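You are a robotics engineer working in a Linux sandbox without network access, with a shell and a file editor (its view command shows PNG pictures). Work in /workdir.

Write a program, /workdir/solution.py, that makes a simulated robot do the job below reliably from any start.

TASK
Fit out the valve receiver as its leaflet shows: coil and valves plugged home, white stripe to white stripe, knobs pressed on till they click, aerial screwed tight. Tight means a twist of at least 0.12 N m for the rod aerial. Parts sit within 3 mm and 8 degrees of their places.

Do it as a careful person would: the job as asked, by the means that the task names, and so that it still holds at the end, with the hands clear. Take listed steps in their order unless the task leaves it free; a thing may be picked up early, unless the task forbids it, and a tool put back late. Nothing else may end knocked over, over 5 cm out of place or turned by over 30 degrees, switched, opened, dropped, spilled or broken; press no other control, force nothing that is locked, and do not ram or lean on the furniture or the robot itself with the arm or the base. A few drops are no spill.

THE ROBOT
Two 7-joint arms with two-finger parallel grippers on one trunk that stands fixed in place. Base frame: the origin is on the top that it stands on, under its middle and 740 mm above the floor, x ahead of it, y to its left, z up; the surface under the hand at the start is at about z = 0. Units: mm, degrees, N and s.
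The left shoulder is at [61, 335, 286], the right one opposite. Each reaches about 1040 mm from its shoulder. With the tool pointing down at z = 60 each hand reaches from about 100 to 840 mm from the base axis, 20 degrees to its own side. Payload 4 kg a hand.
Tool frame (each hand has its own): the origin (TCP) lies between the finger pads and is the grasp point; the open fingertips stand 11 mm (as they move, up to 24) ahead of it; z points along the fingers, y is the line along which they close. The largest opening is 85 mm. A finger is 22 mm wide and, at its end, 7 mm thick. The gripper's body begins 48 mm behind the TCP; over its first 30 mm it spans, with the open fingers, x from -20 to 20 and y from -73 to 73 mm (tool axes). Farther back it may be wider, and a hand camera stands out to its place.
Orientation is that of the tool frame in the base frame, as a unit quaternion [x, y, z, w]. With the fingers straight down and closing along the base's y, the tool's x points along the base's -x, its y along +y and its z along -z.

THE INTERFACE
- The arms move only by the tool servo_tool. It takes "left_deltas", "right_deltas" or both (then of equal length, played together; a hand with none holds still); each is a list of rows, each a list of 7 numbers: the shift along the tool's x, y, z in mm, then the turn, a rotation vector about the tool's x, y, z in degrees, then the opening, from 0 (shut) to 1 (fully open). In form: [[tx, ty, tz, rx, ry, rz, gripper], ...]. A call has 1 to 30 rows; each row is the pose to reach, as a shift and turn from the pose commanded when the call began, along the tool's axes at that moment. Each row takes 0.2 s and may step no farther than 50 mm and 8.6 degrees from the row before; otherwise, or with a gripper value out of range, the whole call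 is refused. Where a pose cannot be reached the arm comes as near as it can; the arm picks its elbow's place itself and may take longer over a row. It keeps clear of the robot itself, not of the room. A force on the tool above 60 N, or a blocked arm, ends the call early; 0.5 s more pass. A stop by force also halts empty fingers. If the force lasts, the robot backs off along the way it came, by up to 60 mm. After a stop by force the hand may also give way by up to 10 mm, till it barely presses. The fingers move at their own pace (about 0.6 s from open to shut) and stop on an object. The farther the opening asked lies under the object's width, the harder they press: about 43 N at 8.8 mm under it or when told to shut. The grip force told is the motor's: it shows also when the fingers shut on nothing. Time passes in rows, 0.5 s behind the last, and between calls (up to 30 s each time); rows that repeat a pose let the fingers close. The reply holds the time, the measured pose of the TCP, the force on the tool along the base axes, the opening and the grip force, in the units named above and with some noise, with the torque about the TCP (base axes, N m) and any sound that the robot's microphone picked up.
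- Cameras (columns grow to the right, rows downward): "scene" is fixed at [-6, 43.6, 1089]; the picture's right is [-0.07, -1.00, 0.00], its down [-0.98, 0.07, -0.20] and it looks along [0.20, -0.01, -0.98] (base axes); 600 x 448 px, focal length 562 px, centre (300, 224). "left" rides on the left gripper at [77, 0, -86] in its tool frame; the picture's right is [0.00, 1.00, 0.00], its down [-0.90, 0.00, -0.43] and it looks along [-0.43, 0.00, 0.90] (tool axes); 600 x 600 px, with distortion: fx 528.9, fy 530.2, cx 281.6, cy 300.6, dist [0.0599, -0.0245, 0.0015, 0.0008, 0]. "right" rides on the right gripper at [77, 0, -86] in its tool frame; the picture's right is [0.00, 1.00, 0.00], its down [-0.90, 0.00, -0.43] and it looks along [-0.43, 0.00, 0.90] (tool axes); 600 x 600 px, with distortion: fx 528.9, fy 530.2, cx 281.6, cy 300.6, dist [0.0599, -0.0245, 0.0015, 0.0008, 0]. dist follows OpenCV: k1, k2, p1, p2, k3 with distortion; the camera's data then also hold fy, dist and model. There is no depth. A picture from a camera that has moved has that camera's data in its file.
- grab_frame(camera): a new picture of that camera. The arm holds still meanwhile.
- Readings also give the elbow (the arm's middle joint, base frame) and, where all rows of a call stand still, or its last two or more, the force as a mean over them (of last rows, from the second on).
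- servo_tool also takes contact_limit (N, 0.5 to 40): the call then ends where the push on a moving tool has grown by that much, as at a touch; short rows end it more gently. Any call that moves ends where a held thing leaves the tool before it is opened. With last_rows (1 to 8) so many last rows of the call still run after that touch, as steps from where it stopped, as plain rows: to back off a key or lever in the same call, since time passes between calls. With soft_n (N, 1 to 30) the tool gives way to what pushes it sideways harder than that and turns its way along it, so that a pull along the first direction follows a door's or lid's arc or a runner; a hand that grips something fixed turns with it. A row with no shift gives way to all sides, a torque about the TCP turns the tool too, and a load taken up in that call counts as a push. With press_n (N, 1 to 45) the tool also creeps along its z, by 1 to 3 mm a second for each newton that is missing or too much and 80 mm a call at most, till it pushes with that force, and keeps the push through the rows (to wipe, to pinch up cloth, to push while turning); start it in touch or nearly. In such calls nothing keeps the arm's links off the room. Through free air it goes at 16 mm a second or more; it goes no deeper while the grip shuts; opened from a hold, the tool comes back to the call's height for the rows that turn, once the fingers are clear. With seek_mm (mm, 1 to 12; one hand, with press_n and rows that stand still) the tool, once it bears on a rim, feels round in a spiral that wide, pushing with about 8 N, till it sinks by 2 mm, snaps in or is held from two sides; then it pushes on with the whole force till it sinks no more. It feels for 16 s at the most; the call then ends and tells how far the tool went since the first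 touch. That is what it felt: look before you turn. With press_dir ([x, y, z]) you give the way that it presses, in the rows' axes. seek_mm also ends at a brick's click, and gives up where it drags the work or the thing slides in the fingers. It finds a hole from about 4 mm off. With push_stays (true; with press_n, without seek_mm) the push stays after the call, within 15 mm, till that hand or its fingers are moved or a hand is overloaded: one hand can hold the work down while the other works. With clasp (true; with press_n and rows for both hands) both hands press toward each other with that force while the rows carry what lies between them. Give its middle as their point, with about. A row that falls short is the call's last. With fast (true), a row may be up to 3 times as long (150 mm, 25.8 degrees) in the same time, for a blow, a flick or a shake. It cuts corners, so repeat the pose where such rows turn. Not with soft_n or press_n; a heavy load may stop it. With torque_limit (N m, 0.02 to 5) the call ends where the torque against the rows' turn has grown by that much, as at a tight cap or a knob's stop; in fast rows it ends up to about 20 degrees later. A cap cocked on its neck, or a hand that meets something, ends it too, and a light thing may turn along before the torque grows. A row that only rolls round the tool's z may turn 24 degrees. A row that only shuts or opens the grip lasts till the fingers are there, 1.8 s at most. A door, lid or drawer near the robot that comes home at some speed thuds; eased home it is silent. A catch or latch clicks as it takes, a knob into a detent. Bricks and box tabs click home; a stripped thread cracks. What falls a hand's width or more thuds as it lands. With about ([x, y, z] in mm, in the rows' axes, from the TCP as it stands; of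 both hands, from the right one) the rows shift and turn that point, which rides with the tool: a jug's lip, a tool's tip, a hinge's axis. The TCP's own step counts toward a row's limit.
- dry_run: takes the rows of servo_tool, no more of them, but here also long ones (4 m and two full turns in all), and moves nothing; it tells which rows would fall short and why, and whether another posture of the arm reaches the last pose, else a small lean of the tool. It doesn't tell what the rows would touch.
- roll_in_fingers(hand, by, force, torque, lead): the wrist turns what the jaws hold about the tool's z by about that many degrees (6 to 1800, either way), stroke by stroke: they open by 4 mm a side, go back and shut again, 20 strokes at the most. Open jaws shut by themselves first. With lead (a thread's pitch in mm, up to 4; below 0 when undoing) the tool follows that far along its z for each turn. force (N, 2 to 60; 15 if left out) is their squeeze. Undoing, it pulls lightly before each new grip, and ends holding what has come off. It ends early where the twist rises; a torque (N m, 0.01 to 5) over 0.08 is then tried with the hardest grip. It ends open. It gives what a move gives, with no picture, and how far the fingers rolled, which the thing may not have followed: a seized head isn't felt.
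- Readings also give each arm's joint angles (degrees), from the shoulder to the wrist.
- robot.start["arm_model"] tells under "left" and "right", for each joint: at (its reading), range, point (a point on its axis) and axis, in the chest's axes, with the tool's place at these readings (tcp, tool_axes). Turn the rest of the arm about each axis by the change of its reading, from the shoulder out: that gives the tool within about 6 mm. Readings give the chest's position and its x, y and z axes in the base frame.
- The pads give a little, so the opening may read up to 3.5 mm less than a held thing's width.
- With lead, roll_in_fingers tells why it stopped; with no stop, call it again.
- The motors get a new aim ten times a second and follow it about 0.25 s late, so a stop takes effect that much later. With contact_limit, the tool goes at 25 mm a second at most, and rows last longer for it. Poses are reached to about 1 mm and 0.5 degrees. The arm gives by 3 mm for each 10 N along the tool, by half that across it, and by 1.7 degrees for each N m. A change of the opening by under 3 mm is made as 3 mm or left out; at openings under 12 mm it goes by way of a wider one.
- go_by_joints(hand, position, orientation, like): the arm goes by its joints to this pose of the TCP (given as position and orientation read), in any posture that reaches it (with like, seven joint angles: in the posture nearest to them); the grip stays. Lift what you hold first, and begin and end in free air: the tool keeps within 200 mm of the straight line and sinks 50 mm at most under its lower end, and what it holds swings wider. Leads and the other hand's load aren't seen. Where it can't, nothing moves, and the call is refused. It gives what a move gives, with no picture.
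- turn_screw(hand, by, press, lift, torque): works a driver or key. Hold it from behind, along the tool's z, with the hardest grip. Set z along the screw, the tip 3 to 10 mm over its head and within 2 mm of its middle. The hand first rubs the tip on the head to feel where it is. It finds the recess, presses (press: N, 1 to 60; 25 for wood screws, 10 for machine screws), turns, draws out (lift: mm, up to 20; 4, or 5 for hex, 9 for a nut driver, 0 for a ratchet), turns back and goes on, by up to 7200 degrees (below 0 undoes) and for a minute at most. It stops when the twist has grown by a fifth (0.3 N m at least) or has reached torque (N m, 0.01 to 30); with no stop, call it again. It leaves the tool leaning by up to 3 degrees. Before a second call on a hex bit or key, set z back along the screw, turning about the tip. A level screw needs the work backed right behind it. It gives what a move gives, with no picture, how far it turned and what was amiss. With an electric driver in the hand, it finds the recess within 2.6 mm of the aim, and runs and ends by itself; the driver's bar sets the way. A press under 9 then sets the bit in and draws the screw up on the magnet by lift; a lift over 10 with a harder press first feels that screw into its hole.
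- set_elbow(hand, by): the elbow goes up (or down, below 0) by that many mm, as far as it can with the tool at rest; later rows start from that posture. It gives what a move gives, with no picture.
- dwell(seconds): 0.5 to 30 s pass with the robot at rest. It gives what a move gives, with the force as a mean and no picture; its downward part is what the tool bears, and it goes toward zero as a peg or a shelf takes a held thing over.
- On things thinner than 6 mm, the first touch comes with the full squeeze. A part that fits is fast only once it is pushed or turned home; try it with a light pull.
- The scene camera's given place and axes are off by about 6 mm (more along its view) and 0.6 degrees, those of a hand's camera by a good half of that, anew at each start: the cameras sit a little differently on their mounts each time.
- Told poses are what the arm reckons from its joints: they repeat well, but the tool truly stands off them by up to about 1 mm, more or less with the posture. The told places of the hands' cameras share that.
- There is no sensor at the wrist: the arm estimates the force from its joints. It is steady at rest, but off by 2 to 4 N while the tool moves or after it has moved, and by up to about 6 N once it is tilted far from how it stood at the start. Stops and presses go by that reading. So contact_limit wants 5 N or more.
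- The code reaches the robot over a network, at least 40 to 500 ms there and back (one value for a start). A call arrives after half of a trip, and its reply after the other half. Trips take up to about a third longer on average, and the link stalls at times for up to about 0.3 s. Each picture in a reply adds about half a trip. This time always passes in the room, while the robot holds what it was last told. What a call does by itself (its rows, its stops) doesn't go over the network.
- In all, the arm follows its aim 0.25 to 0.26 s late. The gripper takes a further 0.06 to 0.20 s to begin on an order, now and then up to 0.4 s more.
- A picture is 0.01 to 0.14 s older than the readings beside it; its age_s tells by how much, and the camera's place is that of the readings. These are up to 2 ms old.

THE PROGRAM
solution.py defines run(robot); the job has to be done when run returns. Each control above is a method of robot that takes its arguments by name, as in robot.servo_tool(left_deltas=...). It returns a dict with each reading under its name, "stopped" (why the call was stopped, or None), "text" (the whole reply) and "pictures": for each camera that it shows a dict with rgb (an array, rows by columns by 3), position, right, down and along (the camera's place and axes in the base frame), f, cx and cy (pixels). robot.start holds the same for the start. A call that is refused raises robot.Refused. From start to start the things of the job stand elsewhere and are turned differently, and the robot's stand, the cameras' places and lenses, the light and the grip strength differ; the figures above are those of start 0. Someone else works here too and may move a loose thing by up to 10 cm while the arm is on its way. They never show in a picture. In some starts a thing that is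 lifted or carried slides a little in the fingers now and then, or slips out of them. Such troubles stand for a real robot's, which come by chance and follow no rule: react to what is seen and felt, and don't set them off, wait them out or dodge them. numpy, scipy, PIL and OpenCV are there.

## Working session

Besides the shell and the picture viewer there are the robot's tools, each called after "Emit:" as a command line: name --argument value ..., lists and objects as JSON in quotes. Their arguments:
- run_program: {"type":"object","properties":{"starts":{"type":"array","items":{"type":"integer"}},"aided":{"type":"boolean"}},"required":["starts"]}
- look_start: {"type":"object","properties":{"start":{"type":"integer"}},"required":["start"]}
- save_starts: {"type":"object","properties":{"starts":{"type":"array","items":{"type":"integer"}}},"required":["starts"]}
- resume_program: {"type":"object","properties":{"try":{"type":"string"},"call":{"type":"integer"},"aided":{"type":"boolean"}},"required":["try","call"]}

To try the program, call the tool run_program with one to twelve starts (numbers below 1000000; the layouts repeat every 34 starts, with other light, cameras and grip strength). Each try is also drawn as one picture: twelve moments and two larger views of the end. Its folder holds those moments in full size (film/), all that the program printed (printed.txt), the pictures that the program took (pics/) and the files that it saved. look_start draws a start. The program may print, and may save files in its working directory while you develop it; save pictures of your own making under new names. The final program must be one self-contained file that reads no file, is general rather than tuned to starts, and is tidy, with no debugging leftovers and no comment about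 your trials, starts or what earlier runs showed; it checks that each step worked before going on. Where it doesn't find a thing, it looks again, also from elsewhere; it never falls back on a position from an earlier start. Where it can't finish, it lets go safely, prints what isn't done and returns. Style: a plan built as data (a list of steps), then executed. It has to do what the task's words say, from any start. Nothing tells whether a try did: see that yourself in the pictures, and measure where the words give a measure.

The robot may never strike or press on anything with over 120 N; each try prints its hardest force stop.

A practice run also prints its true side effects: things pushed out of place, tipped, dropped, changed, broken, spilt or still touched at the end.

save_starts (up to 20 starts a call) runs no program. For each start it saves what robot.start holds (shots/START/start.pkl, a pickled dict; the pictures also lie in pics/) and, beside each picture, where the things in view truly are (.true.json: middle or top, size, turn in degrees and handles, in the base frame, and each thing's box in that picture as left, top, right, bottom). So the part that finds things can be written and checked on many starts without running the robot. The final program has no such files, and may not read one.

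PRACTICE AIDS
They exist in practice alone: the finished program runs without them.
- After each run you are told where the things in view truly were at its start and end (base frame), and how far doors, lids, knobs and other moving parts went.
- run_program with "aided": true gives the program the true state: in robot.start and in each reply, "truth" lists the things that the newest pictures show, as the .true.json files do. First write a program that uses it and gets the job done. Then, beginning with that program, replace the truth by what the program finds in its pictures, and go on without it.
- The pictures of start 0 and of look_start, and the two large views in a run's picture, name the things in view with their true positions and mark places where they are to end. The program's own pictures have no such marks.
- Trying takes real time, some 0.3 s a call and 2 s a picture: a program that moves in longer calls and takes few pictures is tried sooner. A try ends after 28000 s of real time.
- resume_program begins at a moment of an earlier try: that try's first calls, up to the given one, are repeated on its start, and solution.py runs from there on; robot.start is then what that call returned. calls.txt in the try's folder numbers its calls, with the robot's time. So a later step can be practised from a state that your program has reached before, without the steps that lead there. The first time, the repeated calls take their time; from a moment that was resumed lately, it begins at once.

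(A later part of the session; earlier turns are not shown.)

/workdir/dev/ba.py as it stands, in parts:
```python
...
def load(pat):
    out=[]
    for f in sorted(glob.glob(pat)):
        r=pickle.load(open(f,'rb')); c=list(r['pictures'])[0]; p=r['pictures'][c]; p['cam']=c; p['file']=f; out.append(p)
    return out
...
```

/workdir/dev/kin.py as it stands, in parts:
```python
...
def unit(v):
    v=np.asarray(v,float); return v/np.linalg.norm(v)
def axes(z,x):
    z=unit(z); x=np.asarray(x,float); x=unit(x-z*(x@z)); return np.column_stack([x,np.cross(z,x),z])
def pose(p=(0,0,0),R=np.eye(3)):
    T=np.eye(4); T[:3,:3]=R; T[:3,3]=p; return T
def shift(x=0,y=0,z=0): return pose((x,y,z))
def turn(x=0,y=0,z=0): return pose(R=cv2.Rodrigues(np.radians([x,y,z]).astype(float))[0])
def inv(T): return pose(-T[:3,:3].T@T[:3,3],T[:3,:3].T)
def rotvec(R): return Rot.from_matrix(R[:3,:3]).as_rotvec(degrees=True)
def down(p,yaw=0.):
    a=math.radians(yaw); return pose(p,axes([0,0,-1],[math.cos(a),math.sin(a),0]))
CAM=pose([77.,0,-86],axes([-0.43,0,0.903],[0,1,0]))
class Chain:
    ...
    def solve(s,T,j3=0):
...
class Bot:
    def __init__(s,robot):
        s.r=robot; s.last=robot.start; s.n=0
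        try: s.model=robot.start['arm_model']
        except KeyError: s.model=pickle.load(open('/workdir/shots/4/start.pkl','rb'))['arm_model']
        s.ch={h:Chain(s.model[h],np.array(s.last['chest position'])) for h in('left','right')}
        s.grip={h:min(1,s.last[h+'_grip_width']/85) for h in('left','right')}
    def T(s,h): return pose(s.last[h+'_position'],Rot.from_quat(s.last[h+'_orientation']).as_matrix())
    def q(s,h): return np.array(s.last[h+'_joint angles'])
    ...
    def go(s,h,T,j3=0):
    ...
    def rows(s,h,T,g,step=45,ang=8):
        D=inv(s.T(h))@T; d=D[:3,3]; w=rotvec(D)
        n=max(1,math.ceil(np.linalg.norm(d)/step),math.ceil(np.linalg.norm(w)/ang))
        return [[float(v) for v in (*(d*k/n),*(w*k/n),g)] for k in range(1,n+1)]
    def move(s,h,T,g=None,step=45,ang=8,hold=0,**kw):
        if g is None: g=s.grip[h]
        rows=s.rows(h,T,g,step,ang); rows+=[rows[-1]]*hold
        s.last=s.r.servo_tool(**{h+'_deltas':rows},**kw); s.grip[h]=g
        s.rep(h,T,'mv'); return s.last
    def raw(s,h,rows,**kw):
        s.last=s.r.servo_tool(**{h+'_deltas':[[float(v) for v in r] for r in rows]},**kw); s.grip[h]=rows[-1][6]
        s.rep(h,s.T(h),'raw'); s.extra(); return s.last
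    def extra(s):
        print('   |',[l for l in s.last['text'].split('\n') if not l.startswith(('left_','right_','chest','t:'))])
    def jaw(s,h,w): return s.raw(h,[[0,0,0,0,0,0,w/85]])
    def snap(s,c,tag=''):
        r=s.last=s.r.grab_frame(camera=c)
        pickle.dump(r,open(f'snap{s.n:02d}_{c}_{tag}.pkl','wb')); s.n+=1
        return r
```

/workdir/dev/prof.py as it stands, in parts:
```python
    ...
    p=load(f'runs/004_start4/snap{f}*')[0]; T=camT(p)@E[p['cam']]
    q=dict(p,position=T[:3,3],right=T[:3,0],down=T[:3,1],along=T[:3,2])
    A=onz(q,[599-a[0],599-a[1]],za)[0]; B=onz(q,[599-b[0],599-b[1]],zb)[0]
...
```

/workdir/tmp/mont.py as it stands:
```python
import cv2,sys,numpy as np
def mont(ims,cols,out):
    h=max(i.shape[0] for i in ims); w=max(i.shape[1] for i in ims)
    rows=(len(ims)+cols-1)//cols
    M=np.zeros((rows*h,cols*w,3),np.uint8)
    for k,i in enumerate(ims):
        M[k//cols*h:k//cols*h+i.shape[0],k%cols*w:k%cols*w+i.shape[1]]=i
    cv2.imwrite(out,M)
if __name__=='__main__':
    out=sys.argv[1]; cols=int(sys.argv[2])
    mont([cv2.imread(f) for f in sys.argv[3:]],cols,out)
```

View /workdir/tmp/a.png

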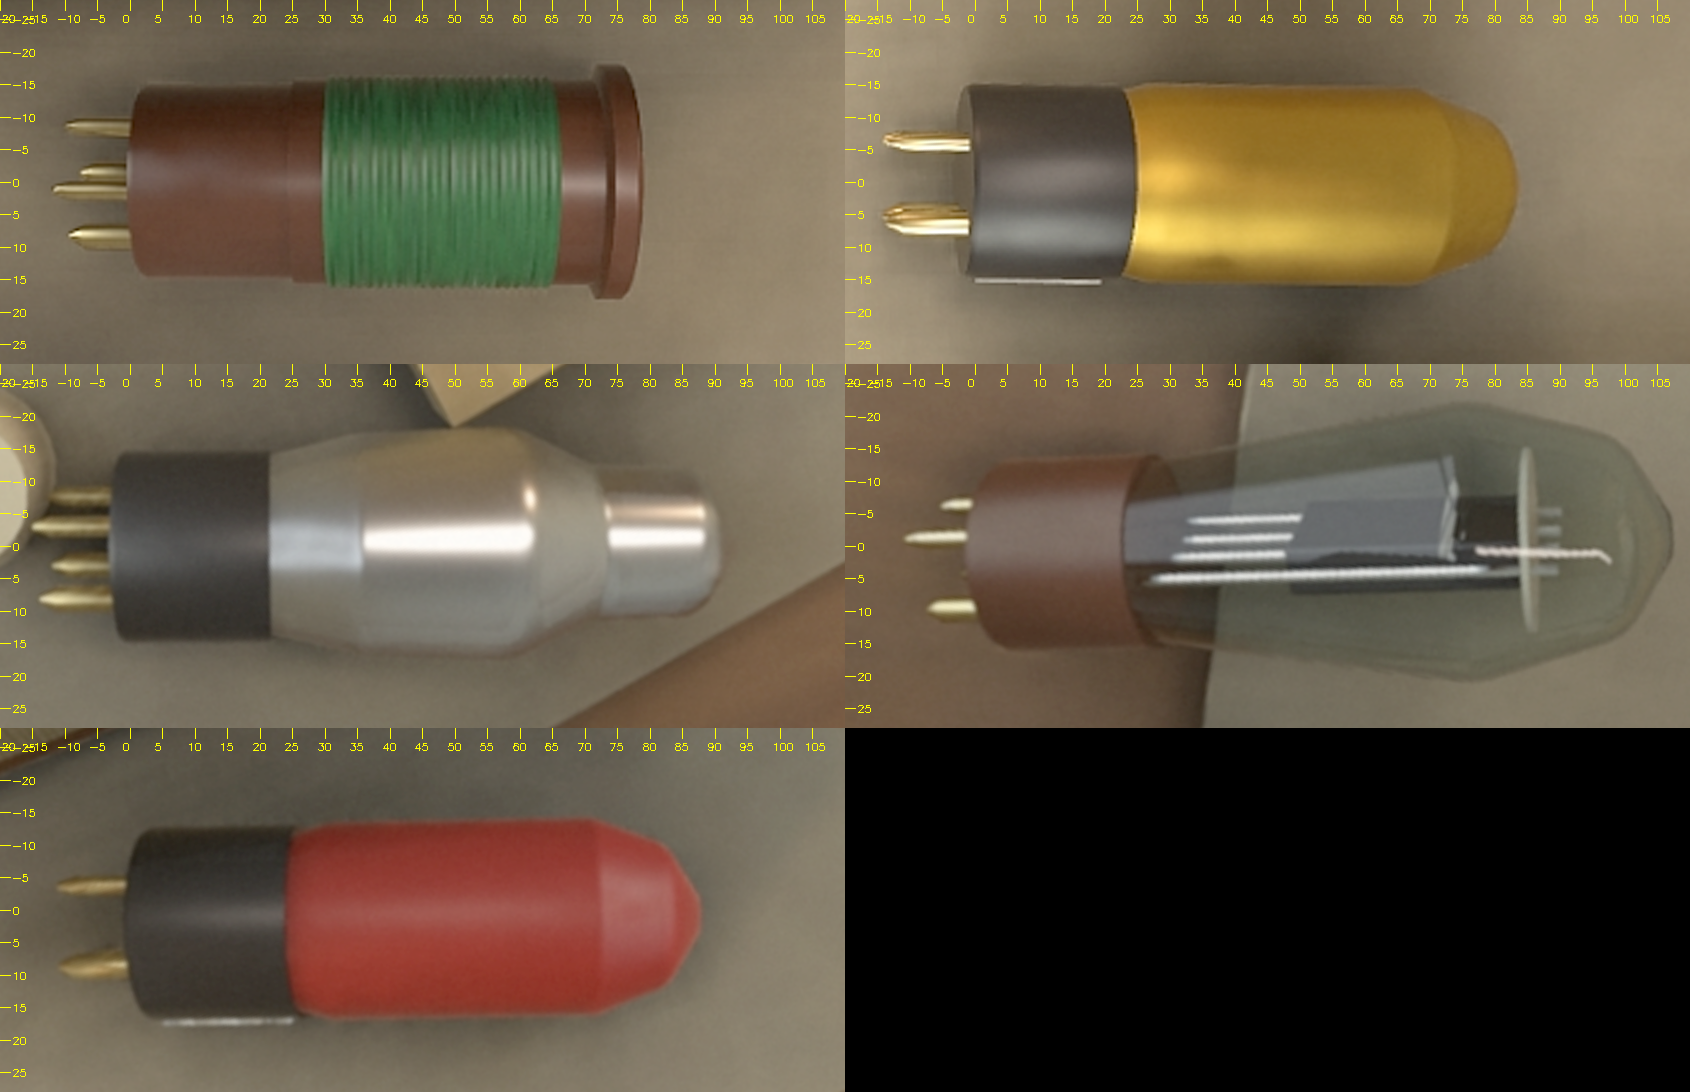

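```bash
cd /workdir; sed -i 's/r=s.last=s.r.grab_frame(camera=c)/r=s.r.grab_frame(camera=c); r["state"]={k:v for k,v in s.last.items() if k not in ("pictures","text")}/' dev/kin.py
cat > dev/e4.py <<'E'
def run(robot):
    b=Bot(robot)
    b.go('left',down([380,250,250],0))
    b.go('right',down([350,-200,300],0))
    O=np.array([437.9,244.5,24]); d=unit([0.46,-0.89,0.05])
    V=pose(O,axes(d,[0,0,1]))
    G=pose(O+12*d+[0,0,11.5],axes([0,0,-1],-d))
    b.go('left',G@shift(z=-120)); b.snap('left','pre')
    b.move('left',G@shift(z=-30),g=48/85)
    b.move('left',G,step=10,hold=1,contact_limit=10); b.snap('left','at')
    b.jaw('left',0); b.snap('left','held')
    inA=inv(b.T('left'))@V
    b.move('left',G@shift(z=-200),step=30); b.snap('left','lift')
    a=unit([0,-1,1]); H=np.array([350,0,240.])
    zA=unit([0,-1,-1])
    A=pose(H,axes(zA,-a))
    b.go('left',A); b.snap('left','hand')
    V=b.T('left')@inA
    B=pose((V@[0,0,62,1])[:3],axes(-V[:3,2],[1,0,0]))
    b.jaw('right',60)
    b.go('right',B@shift(z=-90)); b.snap('right','pre'); b.snap('left','pre')
    print(robot.dry_run(right_deltas=b.rows('right',B,0.7,10))['text'])
    b.move('right',B,step=15,hold=1); b.snap('right','at'); b.snap('left','at'); b.snap('scene','at')
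    b.jaw('right',0); print(b.last['left_force']); b.snap('right','held')
    b.jaw('left',85); b.snap('right','held');  b.snap('left','held')
    b.move('left',A@shift(z=-45,x=-20)); b.snap('left','insp')
    for k in (90,0,-90,-180):
        b.go('right',B@turn(z=k)); b.snap('left','insp'); b.snap('right','own')
E
cat dev/kin.py dev/e4.py > solution.py
```

```text
(no output)
```

Emit:
run_program --starts '[4]' --aided true

```text
start 4: the program ran to its end; ended at 66 s after 41 calls; force stops 0; side effects: vr valve silver is still touched; picture: runs/007_start4/film.png
truly, at the start (base frame, mm): receiver cabinet middle [328.0, -68.0, 49.0], turned -93.0 degrees; green coil middle [442.0, -110.0, 25.0], turned 3.0 degrees; red valve middle [206.0, 26.0, 24.0], turned -160.0 degrees; gold valve middle [230.0, -374.0, 24.0], turned 89.0 degrees; silver valve middle [455.0, 211.0, 26.0], turned 45.0 degrees; clear valve middle [331.0, 300.0, 26.0], turned 28.0 degrees; small cream knob middle [416.0, 266.0, 19.0], turned -67.0 degrees; large orange knob middle [393.0, -395.0, 19.0], turned 22.0 degrees; rod aerial middle [224.0, -307.0, 88.0], turned 87.0 degrees; valve receiver leaflet middle [639.0, -85.0, 133.0], turned -87.0 degrees; beige work board middle [318.0, -68.0, 17.0], turned -93.0 degrees
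truly, at the end (base frame, mm): receiver cabinet middle [328.0, -68.0, 49.0], turned -93.0 degrees; green coil middle [442.0, -110.0, 25.0], turned 3.0 degrees; red valve middle [206.0, 26.0, 24.0], turned -160.0 degrees; gold valve middle [230.0, -374.0, 24.0], turned 89.0 degrees; silver valve middle [350.0, -25.0, 249.0], turned 173.0 degrees; clear valve middle [331.0, 300.0, 26.0], turned 28.0 degrees; small cream knob middle [415.0, 266.0, 19.0], turned -67.0 degrees; large orange knob middle [393.0, -395.0, 19.0], turned 22.0 degrees; rod aerial middle [224.0, -307.0, 88.0], turned 87.0 degrees; beige work board middle [318.0, -68.0, 17.0], turned -93.0 degrees; valve receiver leaflet middle [639.0, -85.0, 133.0], turned -87.0 degrees
 -129.9] F [0.7, -0.8, 2.3] w 48.3 0.2 t 28.2 
raw left [443.1 233.7  37.4] err [0. 0. 0.] [0. 0. 0.] J [14.4, 36.2, 0.8, 116.0, -1.4, 27.8, -129.9] F [-0.4, 0.3, 5.5] w 29.4 41.9 t 29.3 
   | ["left joints allow a turn about the tool's z of: [360.0, -110.0]"]
mv left [443.4 233.9 236.1] err [ 0.2 -0.1 -0.2] [ 0.1 -0.1 -0.1] J [14.6, 16.0, 1.1, 101.4, -0.5, 62.7, -130.7] F [0.9, -0.9, -0.2] w 29.4 41.8 t 31.6 
plan [ 20.8  14.    0.  124.5 -67.   45.9 -59.6]
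go left [350.   0. 240.] err [ 0.2 -0.3 -0.5] [-0.1 -0.   0.1] J [19.2, 14.0, -1.6, 124.6, -67.0, 45.5, -59.3] F [0.7, 1.1, 0.0] w 29.4 41.7 t 36.2 
raw right [ 350.1 -200.   299.8] err [0. 0. 0.] [0. 0. 0.] J [14.9, 2.8, -9.4, 105.1, 0.4, 72.0, -24.4] F [0.7, -0.3, 1.3] w 60.2 0.0 t 37.5 
   | ["right joints allow a turn about the tool's z of: [150.0, -200.0]"]
plan [  3.7   1.1   0.  115.8 -46.3  67.8  16.4]
go right [ 349.5 -102.5  334.9] err [ 0.2 -0.1  0.2] [-0.3 -0.2 -0.1] J [2.4, 1.3, -1.5, 115.4, -45.9, 67.8, 16.1] F [0.1, -0.9, 1.5] w 60.5 0.1 t 40.7 
every row is in reach
mv right [349.9 -42.1 268.2] err [-0.4 -0.1 -0.2] [0. 0. 0.] J [8.9, 8.5, -7.3, 122.2, -54.6, 50.6, 20.6] F [1.6, -1.5, 1.4] w 60.2 0.0 t 43.1 
raw right [349.7 -42.6 268.7] err [0. 0. 0.] [0. 0. 0.] J [8.6, 8.4, -7.2, 122.5, -55.1, 50.6, 21.3] F [1.7, -1.4, 0.7] w 34.9 41.1 t 45.2 
   | ["right joints allow a turn about the tool's z of: [200.0, -160.0]"]
[0.5, 0.8, 0.3]
raw left [3.498e+02 3.000e-01 2.402e+02] err [0. 0. 0.] [0. 0. 0.] J [19.3, 14.2, -1.5, 124.2, -66.4, 45.9, -60.2] F [2.1, 1.4, 0.6] w 85.1 0.0 t 46.6 
   | ["left joints allow a turn about the tool's z of: [240.0, -110.0]"]
mv left [350.   17.7 286. ] err [ 0.6 -0.1 -0. ] [-0.1 -0.1  0.1] J [17.9, 8.2, 0.4, 121.0, -58.8, 52.2, -68.8] F [0.8, 0.4, -0.7] w 85.1 0.1 t 48.0 
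plan [ 15.3   8.3   0.  122.4 -55.5  51.7 -68.4]
go right [349.9 -42.1 268.2] err [ 0.4 -0.   0. ] [-0.2  0.1 -0.2] J [14.4, 8.5, -1.0, 122.1, -55.0, 51.7, -68.7] F [1.6, -0.1, 1.7] w 34.9 41.2 t 53.6 
plan [ 15.3   8.3   0.  122.4 -55.5  51.7  21.6]
go right [349.9 -42.1 268.2] err [0.2 0.1 0.6] [-0.2  0.3  0. ] J [13.7, 8.3, -2.0, 122.4, -55.3, 51.0, 21.2] F [1.0, 0.3, 1.6] w 34.9 41.9 t 59.4 
plan [ 15.3   8.3   0.  122.4 -55.5  51.7 111.6]
go right [349.9 -42.1 268.2] err [-0.1  0.   0.4] [0.  0.  0.3] J [10.9, 8.6, -5.0, 122.2, -54.9, 51.0, 110.7] F [0.9, -0.8, 1.5] w 34.9 41.3 t 65.2 
plan [  15.3    8.3    0.   122.4  -55.5   51.7 -158.4]
REFUSED it found no way there; nothing moved
```

```bash
cd /workdir; head -8 runs/007_start4/printed.txt | cut -c1-220; cat > dev/show.py <<'E'
import sys,glob,pickle,cv2,os
sys.path.insert(0,'/workdir/tmp')
from mont import mont
def show(files,cols=4,out='/workdir/tmp/a.png',scale=0.75):
    ims=[]
    for f in files:
        if f.endswith('.png'): im=cv2.imread(f)
        else:
            r=pickle.load(open(f,'rb')); im=list(r['pictures'].values())[0]['rgb'][...,::-1].copy()
        im=cv2.resize(im,None,fx=scale,fy=scale,interpolation=cv2.INTER_AREA)
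        cv2.putText(im,os.path.basename(f)[:22],(3,14),0,0.5,(0,255,255),1); ims.append(im)
    mont(ims,cols,out)
if __name__=='__main__': show(sys.argv[3:],int(sys.argv[1]),scale=float(sys.argv[2]))
E
python3 dev/show.py 4 0.7 runs/007_start4/snap0[0-25-9]* runs/007_start4/snap1[2-46]*
```

```text
plan [ 13.8   6.9   0.  110.4   0.   62.8 -13.8]
go left [380. 250. 250.] err [-0.1  0.4  0.3] [ 0.2 -0.1  0.2] J [13.2, 7.0, -0.9, 110.3, 0.3, 62.8, -14.1] F [1.2, 0.2, 1.6] w 85.1 0.0 t 9.2 
plan [ 23.9   2.5   0.  105.4  -0.   72.1 -23.9]
go right [ 350. -200.  300.] err [0.1 0.  0.1] [0.1 0.  0. ] J [14.9, 2.8, -9.4, 105.1, 0.4, 72.0, -24.4] F [0.8, -0.2, 1.4] w 85.1 0.1 t 18.3 
plan [  13.9   22.4    0.   109.3   -0.    48.3 -131.2]
go left [443.4 233.9 156.1] err [-0.3 -0.   0.6] [ 0.2 -0.1  0. ] J [13.8, 22.6, 0.1, 109.2, -0.3, 48.3, -131.0] F [-1.6, -0.3, 1.2] w 85.1 0.0 t 25.0 
mv left [443.4 233.9  66.1] err [0.5 0.2 0.2] [-0.2  0.3 -0.1] J [14.9, 32.5, 1.1, 115.0, -0.5, 32.5, -130.8] F [-0.5, 0.4, 2.4] w 48.3 0.1 t 26.2 
mv left [443.4 233.9  36.1] err [-0.  -0.5 -0.1] [ 0.2 -0.1 -0.1] J [14.4, 36.4, 0.8, 116.0, -1.4, 27.7, -129.9] F [0.7, -0.8, 2.3] w 48.3 0.2 t 28.2 
```

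View /workdir/tmp/a.png

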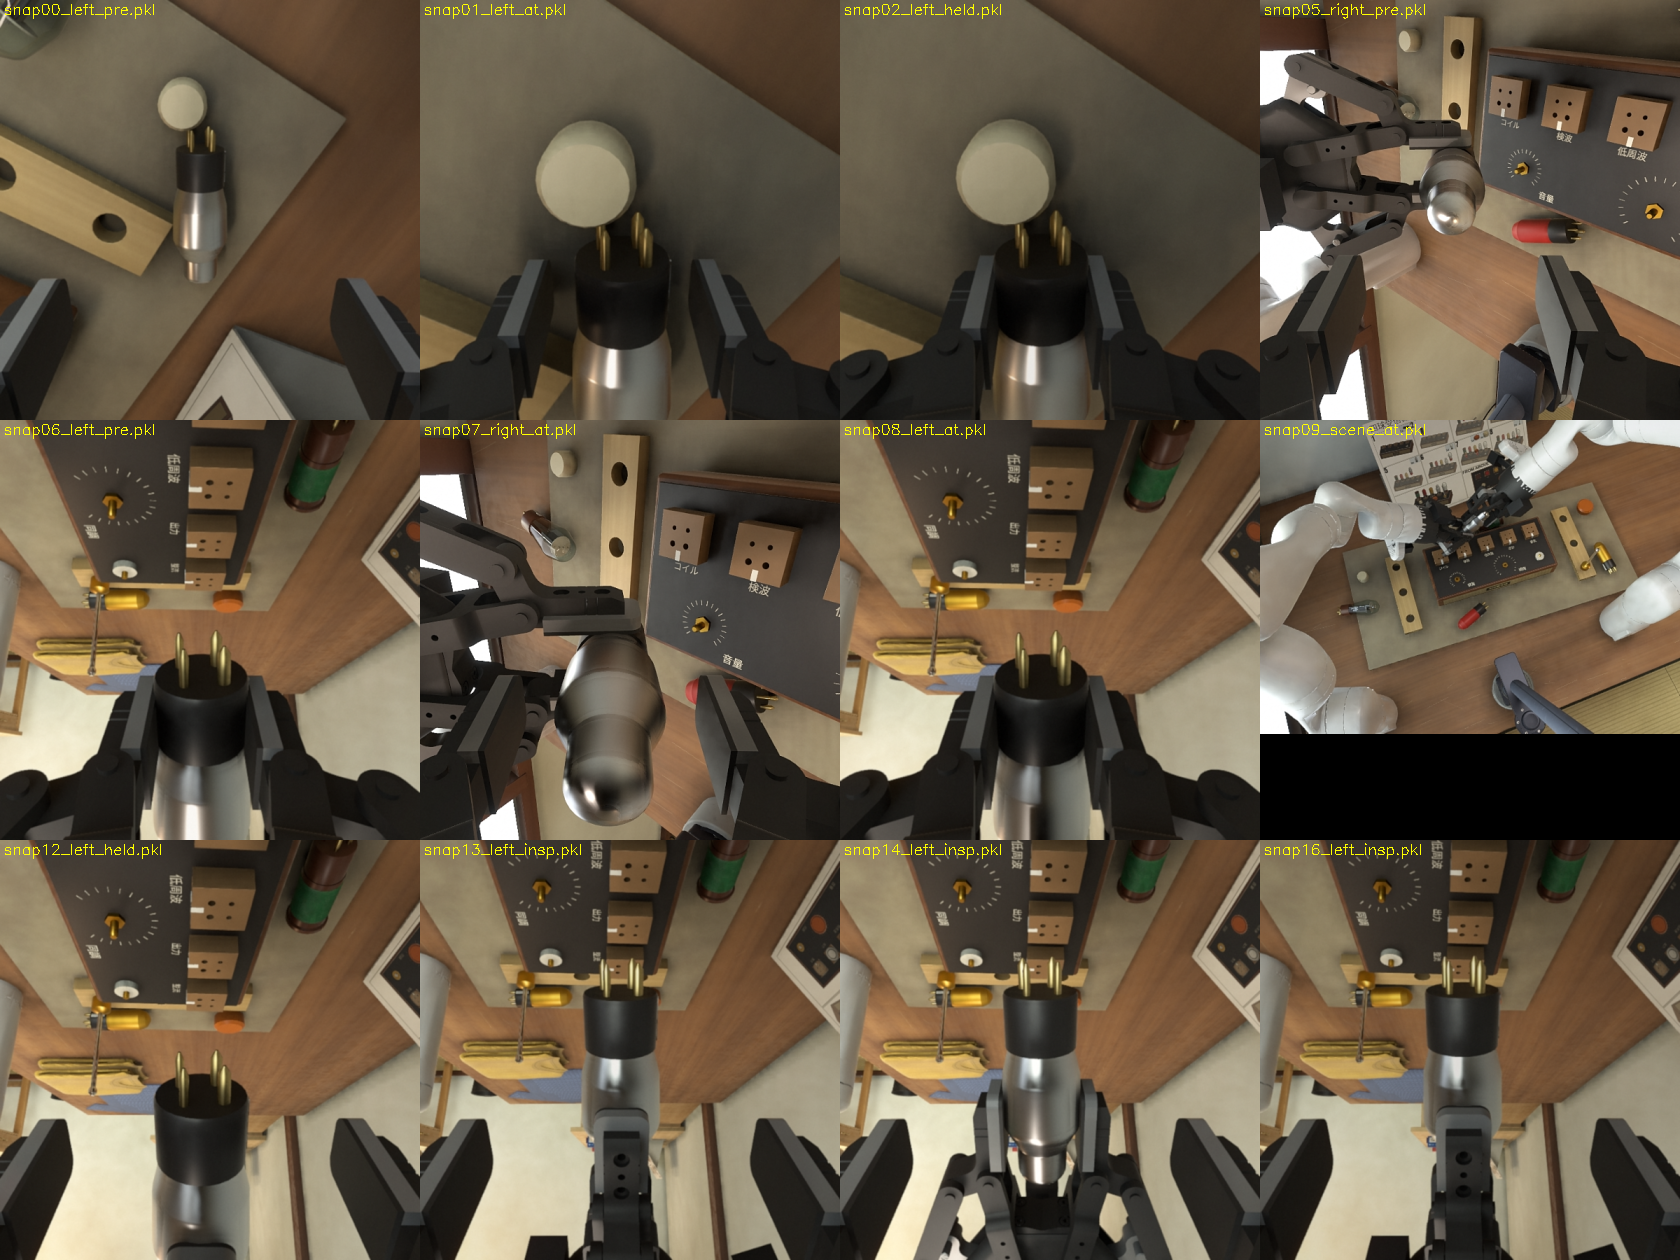

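```bash
cd /workdir; python3 dev/show.py 3 1 runs/007_start4/snap1[589]*; ls -l --time-style=full-iso runs/007_start4/pics | sed -n '2p;$p'; ls -l --time-style=full-iso runs/007_start4/ | head -5; ls -l --time-style=full-iso solution.py
```

```text
-rw-r--r-- 1 agent agent    270 1970-01-01 00:00:00.000000000 +0000 000_left.json
-rw-r--r-- 1 agent agent 424418 1970-01-01 00:00:00.000000000 +0000 050_right.png
total 24480
-rw-r--r-- 1 agent agent     843 1970-01-01 00:00:00.000000000 +0000 calls.txt
drwxr-xr-x 2 agent agent    4096 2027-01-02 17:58:49.822085918 +0000 film
-rw-r--r-- 1 agent agent 1435950 1970-01-01 00:00:00.000000000 +0000 film.png
drwxr-xr-x 2 agent agent    4096 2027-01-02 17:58:33.703848908 +0000 pics
-rw-r--r-- 1 agent agent 5965 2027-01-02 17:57:13.126469485 +0000 solution.py
```

View /workdir/tmp/a.png

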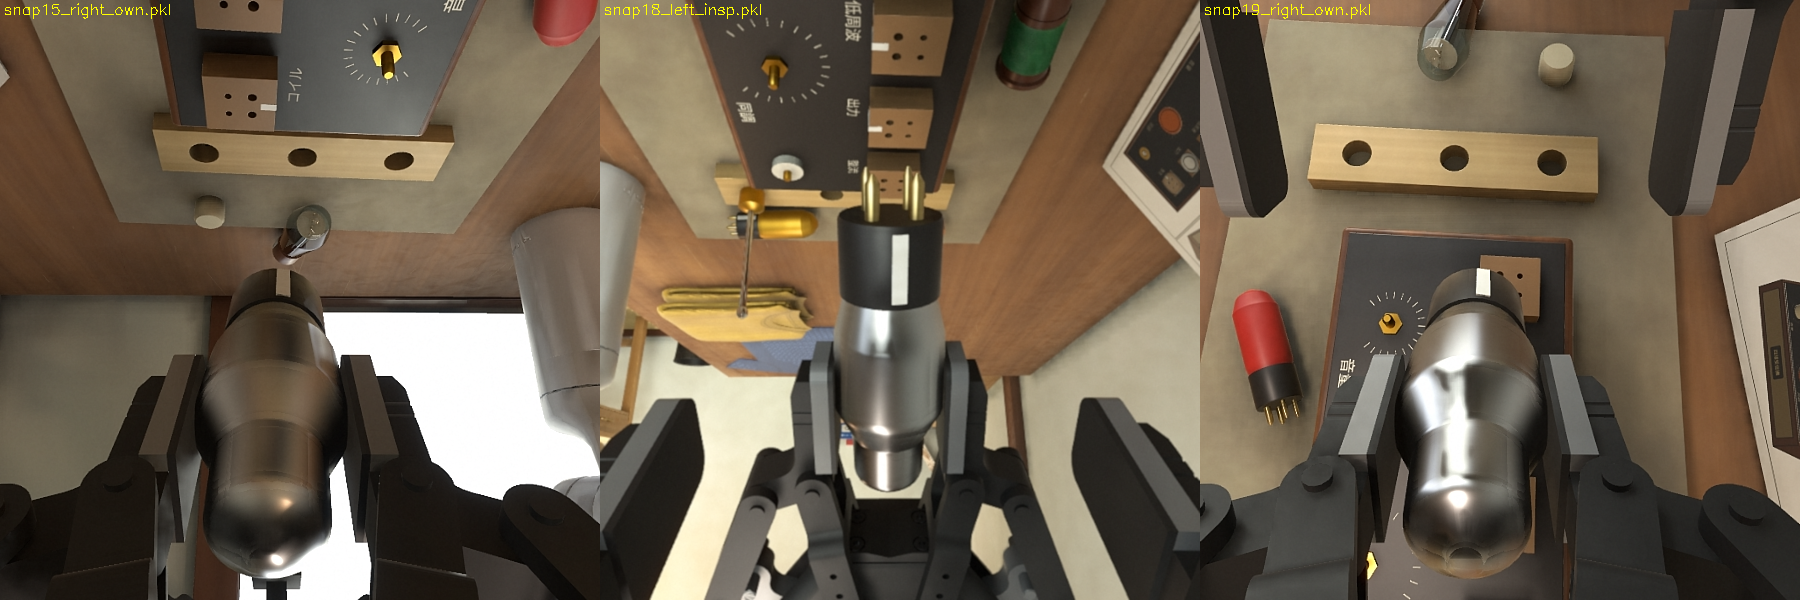

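```bash
cd /workdir; cat > dev/s1_core.py <<'E'
import copy
import itertools
import math
from dataclasses import dataclass

import cv2
import numpy as np
from scipy.optimize import least_squares
from scipy.spatial.transform import Rotation


# ---------------------------------------------------------------------------------------------
# Poses (4 x 4 matrices, mm and degrees)
# ---------------------------------------------------------------------------------------------

UP = np.array([0.0, 0.0, 1.0])


def unit(v):
    v = np.asarray(v, float)
    return v / np.maximum(np.linalg.norm(v, axis=-1, keepdims=True), 1e-9)


def pose(place=(0, 0, 0), rotation=np.eye(3)):
    result = np.eye(4)
    result[:3, :3], result[:3, 3] = rotation, place
    return result


def frame(place, z, x):
    """The pose at a place with the given z axis, its x axis as near to x as can be."""
    z = unit(z)
    x = unit(np.asarray(x, float) - z * np.dot(x, z))
    return pose(place, np.column_stack([x, np.cross(z, x), z]))


def shift(x=0.0, y=0.0, z=0.0):
    return pose((x, y, z))


def turn(x=0.0, y=0.0, z=0.0):
    return pose(rotation=cv2.Rodrigues(np.radians([float(x), float(y), float(z)]))[0])


def nudge(six):
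    return shift(*six[:3]) @ turn(*six[3:6])


def inverse(t):
    return pose(-t[:3, :3].T @ t[:3, 3], t[:3, :3].T)


def apply(t, points):
    return np.asarray(points, float) @ t[:3, :3].T + t[:3, 3]


def rotation_vector(t):
    return np.degrees(cv2.Rodrigues(np.ascontiguousarray(t[:3, :3]))[0].ravel())


def apart(a, b):
    """Distance and angle between two poses."""
    step = inverse(a) @ b
    return np.linalg.norm(step[:3, 3]), np.linalg.norm(rotation_vector(step))


def angle_between(a, b):
    return math.degrees(math.acos(np.clip(np.dot(unit(a), unit(b)), -1, 1)))


def heading(degrees):
    return np.array([math.cos(math.radians(degrees)), math.sin(math.radians(degrees)), 0.0])


def wrap(degrees):
    return (degrees + 180.0) % 360.0 - 180.0


def pointing_down(place, yaw=0.0):
    return frame(place, -UP, heading(yaw))

E
cat > dev/fit.py <<'E'
import sys,glob; sys.path.insert(0,'/workdir/dev'); sys.path.insert(0,'/workdir/tmp')
from s1_core import *
import pickle
from mont import mont
np.set_printoptions(suppress=True,precision=2,linewidth=170)
BASE=[(0,0,0),(0,13.8,1),(0.8,14.5,0),(24,14.5,1)]
PROF={
'coil':BASE[:3]+[(23,14.5,0),(23,15.2,0),(28,15.2,1),(28.1,16,0),(63.9,16,0),(64,15.2,1),(69,15.2,0),(69,18,1),(73,18,1),(73,0,0)],
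'red':BASE+[(27,15,0),(70,15,0),(80,10,0),(84,0,0)],
'silver':BASE+[(38,17.5,0),(54,18,0),(64,15.5,0),(74,11,0),(88,11,0),(92,8,0),(94,0,0)],
'clear':BASE+[(72,21,0),(94,15,0),(102,0,0)]}
PROF['gold']=PROF['red']
PINS=[(-6,-6,2.0),(6,-6,2.0),(-6,6,1.55),(6,6,1.55)]
class View:
    def __init__(self, picture, mount=np.eye(4)):
        self.rgb = picture["rgb"].astype(np.float32)
        self.told = frame(picture["position"], picture["along"], picture["right"])
        self.pose = self.told @ mount
        self.focal = np.array([picture["f"], picture.get("fy", picture["f"])])
        self.centre = np.array([picture["cx"], picture["cy"]])
        self.dist = np.array(picture.get("dist", np.zeros(5)), float)
    def within(self, other):
        view = copy.copy(self); view.pose = inverse(other) @ self.pose
        return view
    def pixels(self, local):
        k1, k2, p1, p2, k3 = self.dist
        flat = np.clip(local[..., :2] / np.maximum(local[..., 2:], 1e-3), -1.2, 1.2)
        x, y = flat[..., 0], flat[..., 1]
        r2 = x * x + y * y
        radial = 1 + r2 * (k1 + r2 * (k2 + r2 * k3))
        bent = np.stack([x * radial + 2 * p1 * x * y + p2 * (r2 + 2 * x * x),
                         y * radial + 2 * p2 * x * y + p1 * (r2 + 2 * y * y)], -1)
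        return bent * self.focal + self.centre
    def project(self, points):
        return self.pixels(apply(inverse(self.pose), points))
    def inside(self, uv, margin=3):
        return ((uv >= margin) & (uv < np.array(self.rgb.shape[1::-1]) - margin)).all(-1)
    def sample(self, uv):
        grid = uv.reshape(uv.shape[0], -1, 2).astype(np.float32)
        return cv2.remap(self.rgb, grid, None, cv2.INTER_LINEAR, borderMode=cv2.BORDER_REPLICATE).reshape(*uv.shape[:-1], 3)

def outline(profile, eye, keyed=False, top=1e9, gap=2.0):
    prof=np.array(profile,float); s,r,marked=prof.T
    rho,phi=math.hypot(*eye[:2]),math.atan2(eye[1],eye[0])
    along=unit(np.diff(prof[:,:2],axis=0)); nr,nz=along[:,0],-along[:,1]
    P,D=[],[]
    for i in range(len(along)):
        if abs(nr[i])>0.2:
            c=(r[i]-nz[i]*(eye[2]-s[i])/nr[i])/rho
            n=int(np.hypot(s[i+1]-s[i],r[i+1]-r[i])/gap)
            if abs(c)<1 and n:
                k=(np.arange(n)+.5)/n
                for a in (phi+math.acos(c),phi-math.acos(c)):
                    A=np.array([r[i]*math.cos(a),r[i]*math.sin(a),s[i]]);B=np.array([r[i+1]*math.cos(a),r[i+1]*math.sin(a),s[i+1]])
                    P.append(A+k[:,None]*(B-A)); D.append(np.tile(unit(B-A),(n,1)))
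        if i and r[i]>0:
            a=np.arange(0,2*np.pi,gap/r[i]); out=rho*np.cos(a-phi)-r[i]
            f0,f1=(nr[j]*out+nz[j]*(eye[2]-s[i])>0 for j in(i-1,i))
            a=a[(f0|f1) if marked[i] else (f0!=f1)]
            P.append(np.c_[r[i]*np.cos(a),r[i]*np.sin(a),s[i]+0*a]); D.append(np.c_[-np.sin(a),np.cos(a),0*a])
    if keyed:
        for x,y,q in PINS:
            side=unit([-(eye[1]-y),eye[0]-x,0])
            for sg in(-1,1):
                z=np.arange(-8.,-1,1.5); P.append([x,y,0]+sg*q*side+z[:,None]*UP); D.append(np.tile(UP,(len(z),1)))
        if -eye[1]>0.45*rho+15:
            for sg in(-1,1):
                z=np.arange(4.,21,1.); P.append([sg*2,-15,0]+z[:,None]*UP); D.append(np.tile(UP,(len(z),1)))
    P,D=np.vstack(P),np.vstack(D)
    Q=P[:,None]+unit(eye-P)[:,None]*np.array([1.5,3,5,8,12,17,23,30,40,55,70])[:,None]
    hid=(np.hypot(Q[...,0],Q[...,1])<np.interp(Q[...,2],s+1e-6*np.arange(len(s)),r,left=0,right=0)-0.25).any(1)
    ok=~hid&(P[:,2]<top)
    return P[ok],D[ok]

def edges(view,uv,normal,reach):
    k=np.arange(-reach-2,reach+3.)
    side=normal[:,::-1]*[1,-1]
    line=view.sample(uv[:,None,None]+k[:,None,None]*normal[:,None,None]+np.array([-1.5,0,1.5])[:,None]*side[:,None,None]).mean(2)
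    g=np.linalg.norm(line[:,2:]-line[:,:-2],axis=2)
    a,b,c=g[:,:-2],g[:,1:-1],g[:,2:]
    peak=(b>=a)&(b>c)
    at=k[2:-2]+0.5*(a-c)/np.minimum(a-2*b+c,-1e-6)*peak
    rel=b/(line[:,2:-2].mean(2)+40)
    return at,peak*rel**2/(rel**2+0.12**2)

def fit(profile,T,views,slack,keyed=False,top=1e9,loose=0.0,blur=(3.,1.5,0.7,0.3),mid=12):
    """slack: prior sigma (6) about the point mid on the axis; loose: sigma of common camera shift"""
    T0=T@shift(z=mid); x=np.zeros(9); sig=np.r_[slack,[loose]*3]+1e-4
    for b in blur:
        sets=[]
        cur=T0@nudge(x)@shift(z=-mid)
        for v in views:
            C=v.pose@shift(*x[6:])
            P,D=outline(profile,(inverse(cur)@C)[:3,3],keyed,top)
            M=inverse(C)@cur; uv=v.pixels(apply(M,P)); t=unit(v.pixels(apply(M,P+0.2*D))-uv); n=t[:,::-1]*[1,-1]
            ok=v.inside(uv)
            if ok.sum()<5: continue
            scale=v.focal[0]/np.median(apply(M,P)[:,2]); s=max(0.9,b*scale)
            sets.append((v,P[ok],uv[ok],n[ok],s,scale,*edges(v,uv[ok],n[ok],int(2.5*s)+1)))
        def offsets(x):
            cur=T0@nudge(x)@shift(z=-mid)
            return [((v.pixels(apply(inverse(v.pose@shift(*x[6:]))@cur,P))-uv)*n).sum(1) for v,P,uv,n,*_ in sets]
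        d0=np.concatenate(offsets(x)); J=np.column_stack([(np.concatenate(offsets(x+0.05*e))-d0)/0.05 for e in np.eye(9)])
        cut=np.cumsum([len(q[1]) for q in sets])[:-1]; x0=x.copy()
        for it in range(8):
            W=[];E=[];S=[]
            for (v,P,uv,n,s,scale,at,st),d in zip(sets,np.split(d0+J@(x-x0),cut)):
                w=st*np.exp(-0.5*((at-d[:,None])/s)**2); tot=w.sum(1)
                E.append((w*at).sum(1)/(tot+1e-9)-d); W.append(tot/(tot+0.3)/s**2/4); S.append(w.max(1))
            W,E=np.concatenate(W),np.concatenate(E)
            x+=np.linalg.solve(J.T@(W[:,None]*J)+np.diag(sig**-2),J.T@(W*E)-x/sig**2)
    return T0@nudge(x)@shift(z=-mid),x[6:],[s.mean() for s in S]
def stripe(T,views,off):
    a=np.arange(0,360,1.); z=np.arange(5,20,2.)
    P=np.stack(np.broadcast_arrays(14.9*np.cos(np.radians(a))[:,None],14.9*np.sin(np.radians(a))[:,None],z),-1)
    tot=np.zeros(360);cnt=np.zeros(360)
    for v in views:
        M=inverse(v.pose@shift(*off))@T; eye=inverse(M)[:3,3]
        I=np.log(np.median(v.sample(v.pixels(apply(M,P))).min(2),1)+15)
        f=np.minimum(np.roll(I,4),np.roll(I,-4))-np.maximum(np.roll(I,13),np.roll(I,-13))
        w=np.clip((unit(eye[:2]-P[:,0,:2])*unit(P[:,0,:2])).sum(1)-0.35,0,None)
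        tot+=w*f;cnt+=w
    f=tot/(cnt+0.05); k=f.argmax(); d=wrap(a-k); near=(abs(d)<8)&(f>f[k]*.5)
    return k+d[near].mean(),f[k],f[abs(d)>20].max()
def draw(profile,T,v,off=(0,0,0),keyed=False,size=450,half=None,mid=35):
    C=v.pose@shift(*off); P,D=outline(profile,(inverse(T)@C)[:3,3],keyed); M=inverse(C)@T; uv=v.pixels(apply(M,P))
    c=v.pixels(apply(M,[0,0,mid])); h=half or 62*v.focal[0]/apply(M,[0,0,mid])[2]; s=size/2/h
    im=cv2.warpAffine(v.rgb[...,::-1].astype(np.uint8),np.array([[s,0,size/2-s*c[0]],[0,s,size/2-s*c[1]]]),(size,size),flags=cv2.INTER_CUBIC)
    for u in (uv-c)*s+size/2: cv2.circle(im,(int(u[0]*8),int(u[1]*8)),6,(0,255,0),-1,cv2.LINE_AA,3)
    return im
def snap(f,E=None):
    r=pickle.load(open(glob.glob(f)[0],'rb')); c=list(r['pictures'])[0]
    v=View(r['pictures'][c],E[c] if E else np.eye(4)); s=r.get('state')
    if s: v.hand={h:pose(s[h+'_position'],Rotation.from_quat(s[h+'_orientation']).as_matrix()) for h in('left','right')}
    return v
E
cat > tmp/t1.py <<'E'
import sys; sys.path.insert(0,'dev')
from fit import *
import time
C,E=pickle.load(open('tmp/cal4.pkl','rb'))
V=[snap(f'runs/007_start4/snap{n}*',E) for n in(14,16,18)]
V=[v.within(v.hand['right']) for v in V]
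T=frame([0,0,62],[0,0,-1],[1,0,0])
t=time.time()
T,off,sc=fit(PROF['silver'],T,V,[3,3,3,4,4,0],loose=1,top=40); print(T,off,sc,time.time()-t)
a=stripe(T,V,off); print(a)
T=T@turn(z=a[0]+90)
T,off,sc=fit(PROF['silver'],T,V,[3,3,3,4,4,3],loose=1,keyed=True,top=40,blur=(1,.5,.25)); print(T,off,sc)
own=snap('runs/007_start4/snap19*',E)
mont([draw(PROF['silver'],T,v,off,True,600) for v in V]+[draw(PROF['silver'],T,own.within(own.hand['right']),size=600)],2,'tmp/a.png')
print(T.tolist())
E
python3 tmp/t1.py
```

```text
[[ 1.   -0.    0.01 -0.42]
 [ 0.   -1.   -0.01  0.53]
 [ 0.01  0.01 -1.   65.71]
 [ 0.    0.    0.    1.  ]] [-0.12  0.78 -0.78] [np.float64(0.5006084447755644), np.float64(0.4878852309482506), np.float64(0.5016999403988082)] 0.030215740203857422
(np.float64(350.5), np.float64(0.9745312425644519), np.float64(0.155588155085244))
[[ 0.15 -0.99  0.01 -0.39]
 [-0.99 -0.15 -0.01  0.72]
 [ 0.01 -0.   -1.   66.08]
 [ 0.    0.    0.    1.  ]] [-0.12  0.45 -0.94] [np.float64(0.48209997316158404), np.float64(0.494869807629584), np.float64(0.5392374403018503)]
[[0.15130746418652033, -0.9884690089405461, 0.005921962980212642, -0.38672648069279036], [-0.9883952094692419, -0.15137226715127317, -0.01270222955772504, 0.7180381117552699], [0.013452181224560496, -0.003931297696401951, -0.9999017870364688, 66.08377435863954], [0.0, 0.0, 0.0, 1.0]]
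```

View /workdir/tmp/a.png

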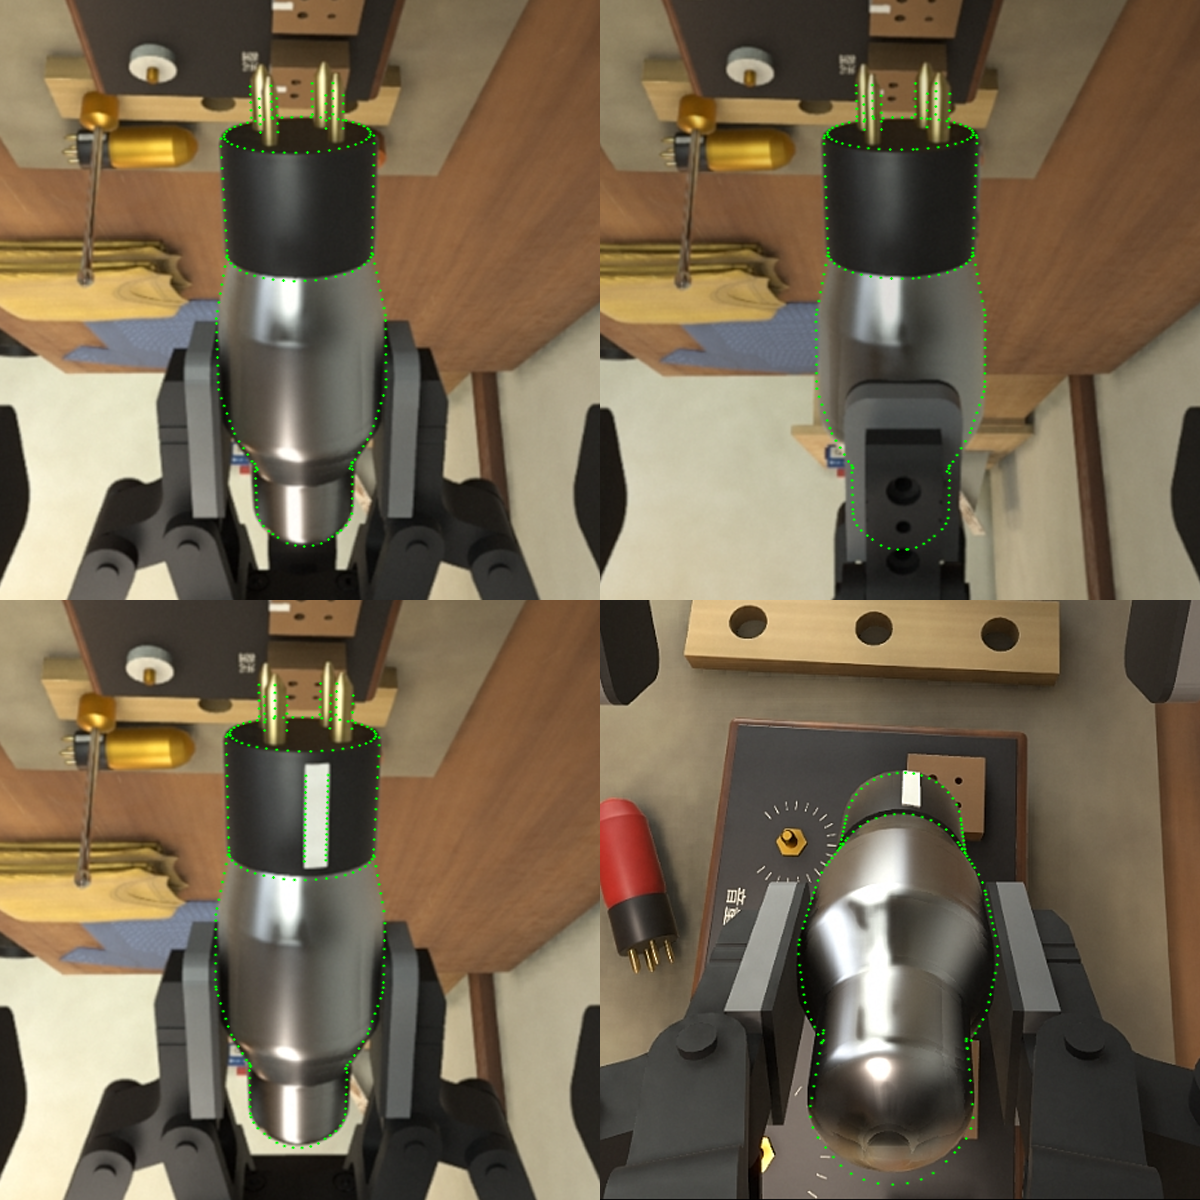

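```bash
cd /workdir; tail -8 runs/007_start4/calls.txt; python3 - <<'E'
import pickle,numpy as np
C,E=pickle.load(open('tmp/cal4.pkl','rb')); print(np.round(C,5).tolist())
m=pickle.load(open('shots/4/start.pkl','rb'))['arm_model']
s=open('dev/kin.py').read()
s=s.replace("""        try: s.model=robot.start['arm_model']
        except KeyError: s.model=pickle.load(open('/workdir/shots/4/start.pkl','rb'))['arm_model']
""","""        s.model=robot.start.get('arm_model') or %r
        if 'left_position' not in s.last: s.last=robot.dwell(seconds=0.5)
"""%m)
open('dev/kin.py','w').write(s)
open('dev/e5.py','w').write('C=np.array(%r)\n'%C.tolist()+'''
IN=np.array([[0.15130746418652033, -0.9884690089405461, 0.005921962980212642, -0.38672648069279036], [-0.9883952094692419, -0.15137226715127317, -0.01270222955772504, 0.7180381117552699], [0.013452181224560496, -0.003931297696401951, -0.9999017870364688, 66.08377435863954], [0.0, 0.0, 0.0, 1.0]])
def look(t,d,dist,up):
    d=unit(d); Cm=pose(np.array(t)-d*dist,axes(d,np.cross(-np.array(up),d))); return Cm@inv(CAM)
def run(robot):
    print(robot.start.keys())
    b=Bot(robot); b.grip['right']=0
    b.go('left',down([350,200,300],0))
    S=C@shift(62,33,0); G=S@inv(IN)
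    def rel(): 
        E=inv(S)@b.T('right')@IN; print('      rel',np.round(E[:3,3],2),np.round(rotvec(E),2),b.last['right_ft_torque']); b.extra()
    b.go('right',shift(z=70)@G); b.snap('right','above'); rel()
    b.go('left',look(S[:3,3]+[0,0,10],[0,-1,-0.5],230,[0,0,-1]))
    b.move('right',shift(z=16)@G,step=20,hold=2); rel()
    b.move('right',shift(z=16)@G,hold=2); rel(); b.snap('right','near'); b.snap('left','near')
    b.move('right',shift(z=-2)@G,step=2,contact_limit=8); rel(); b.snap('left','touch')
    for n in (15,30,40):
        b.raw('right',[[0,0,0,0,0,0,0]]*8,press_n=n); rel(); b.snap('left','press')
    b.snap('right','press')
    b.jaw('right',45); rel()
    b.move('right',shift(z=90)@G,step=20); b.snap('left','end'); b.snap('right','end')
''')
E
cat dev/kin.py dev/e5.py > solution.py
```

```text
33 59.4 s go_by_joints
34 59.5 s grab_frame
35 59.7 s grab_frame
36 65.2 s go_by_joints
37 65.3 s grab_frame
38 65.5 s grab_frame
39 65.8 s grab_frame
40 66.0 s grab_frame
[[-0.05942, 0.99823, 0.00076, 328.79682], [-0.99823, -0.05943, 0.00157, -68.52887], [0.00161, -0.00066, 1.0, 88.01304], [0.0, 0.0, 0.0, 1.0]]
```

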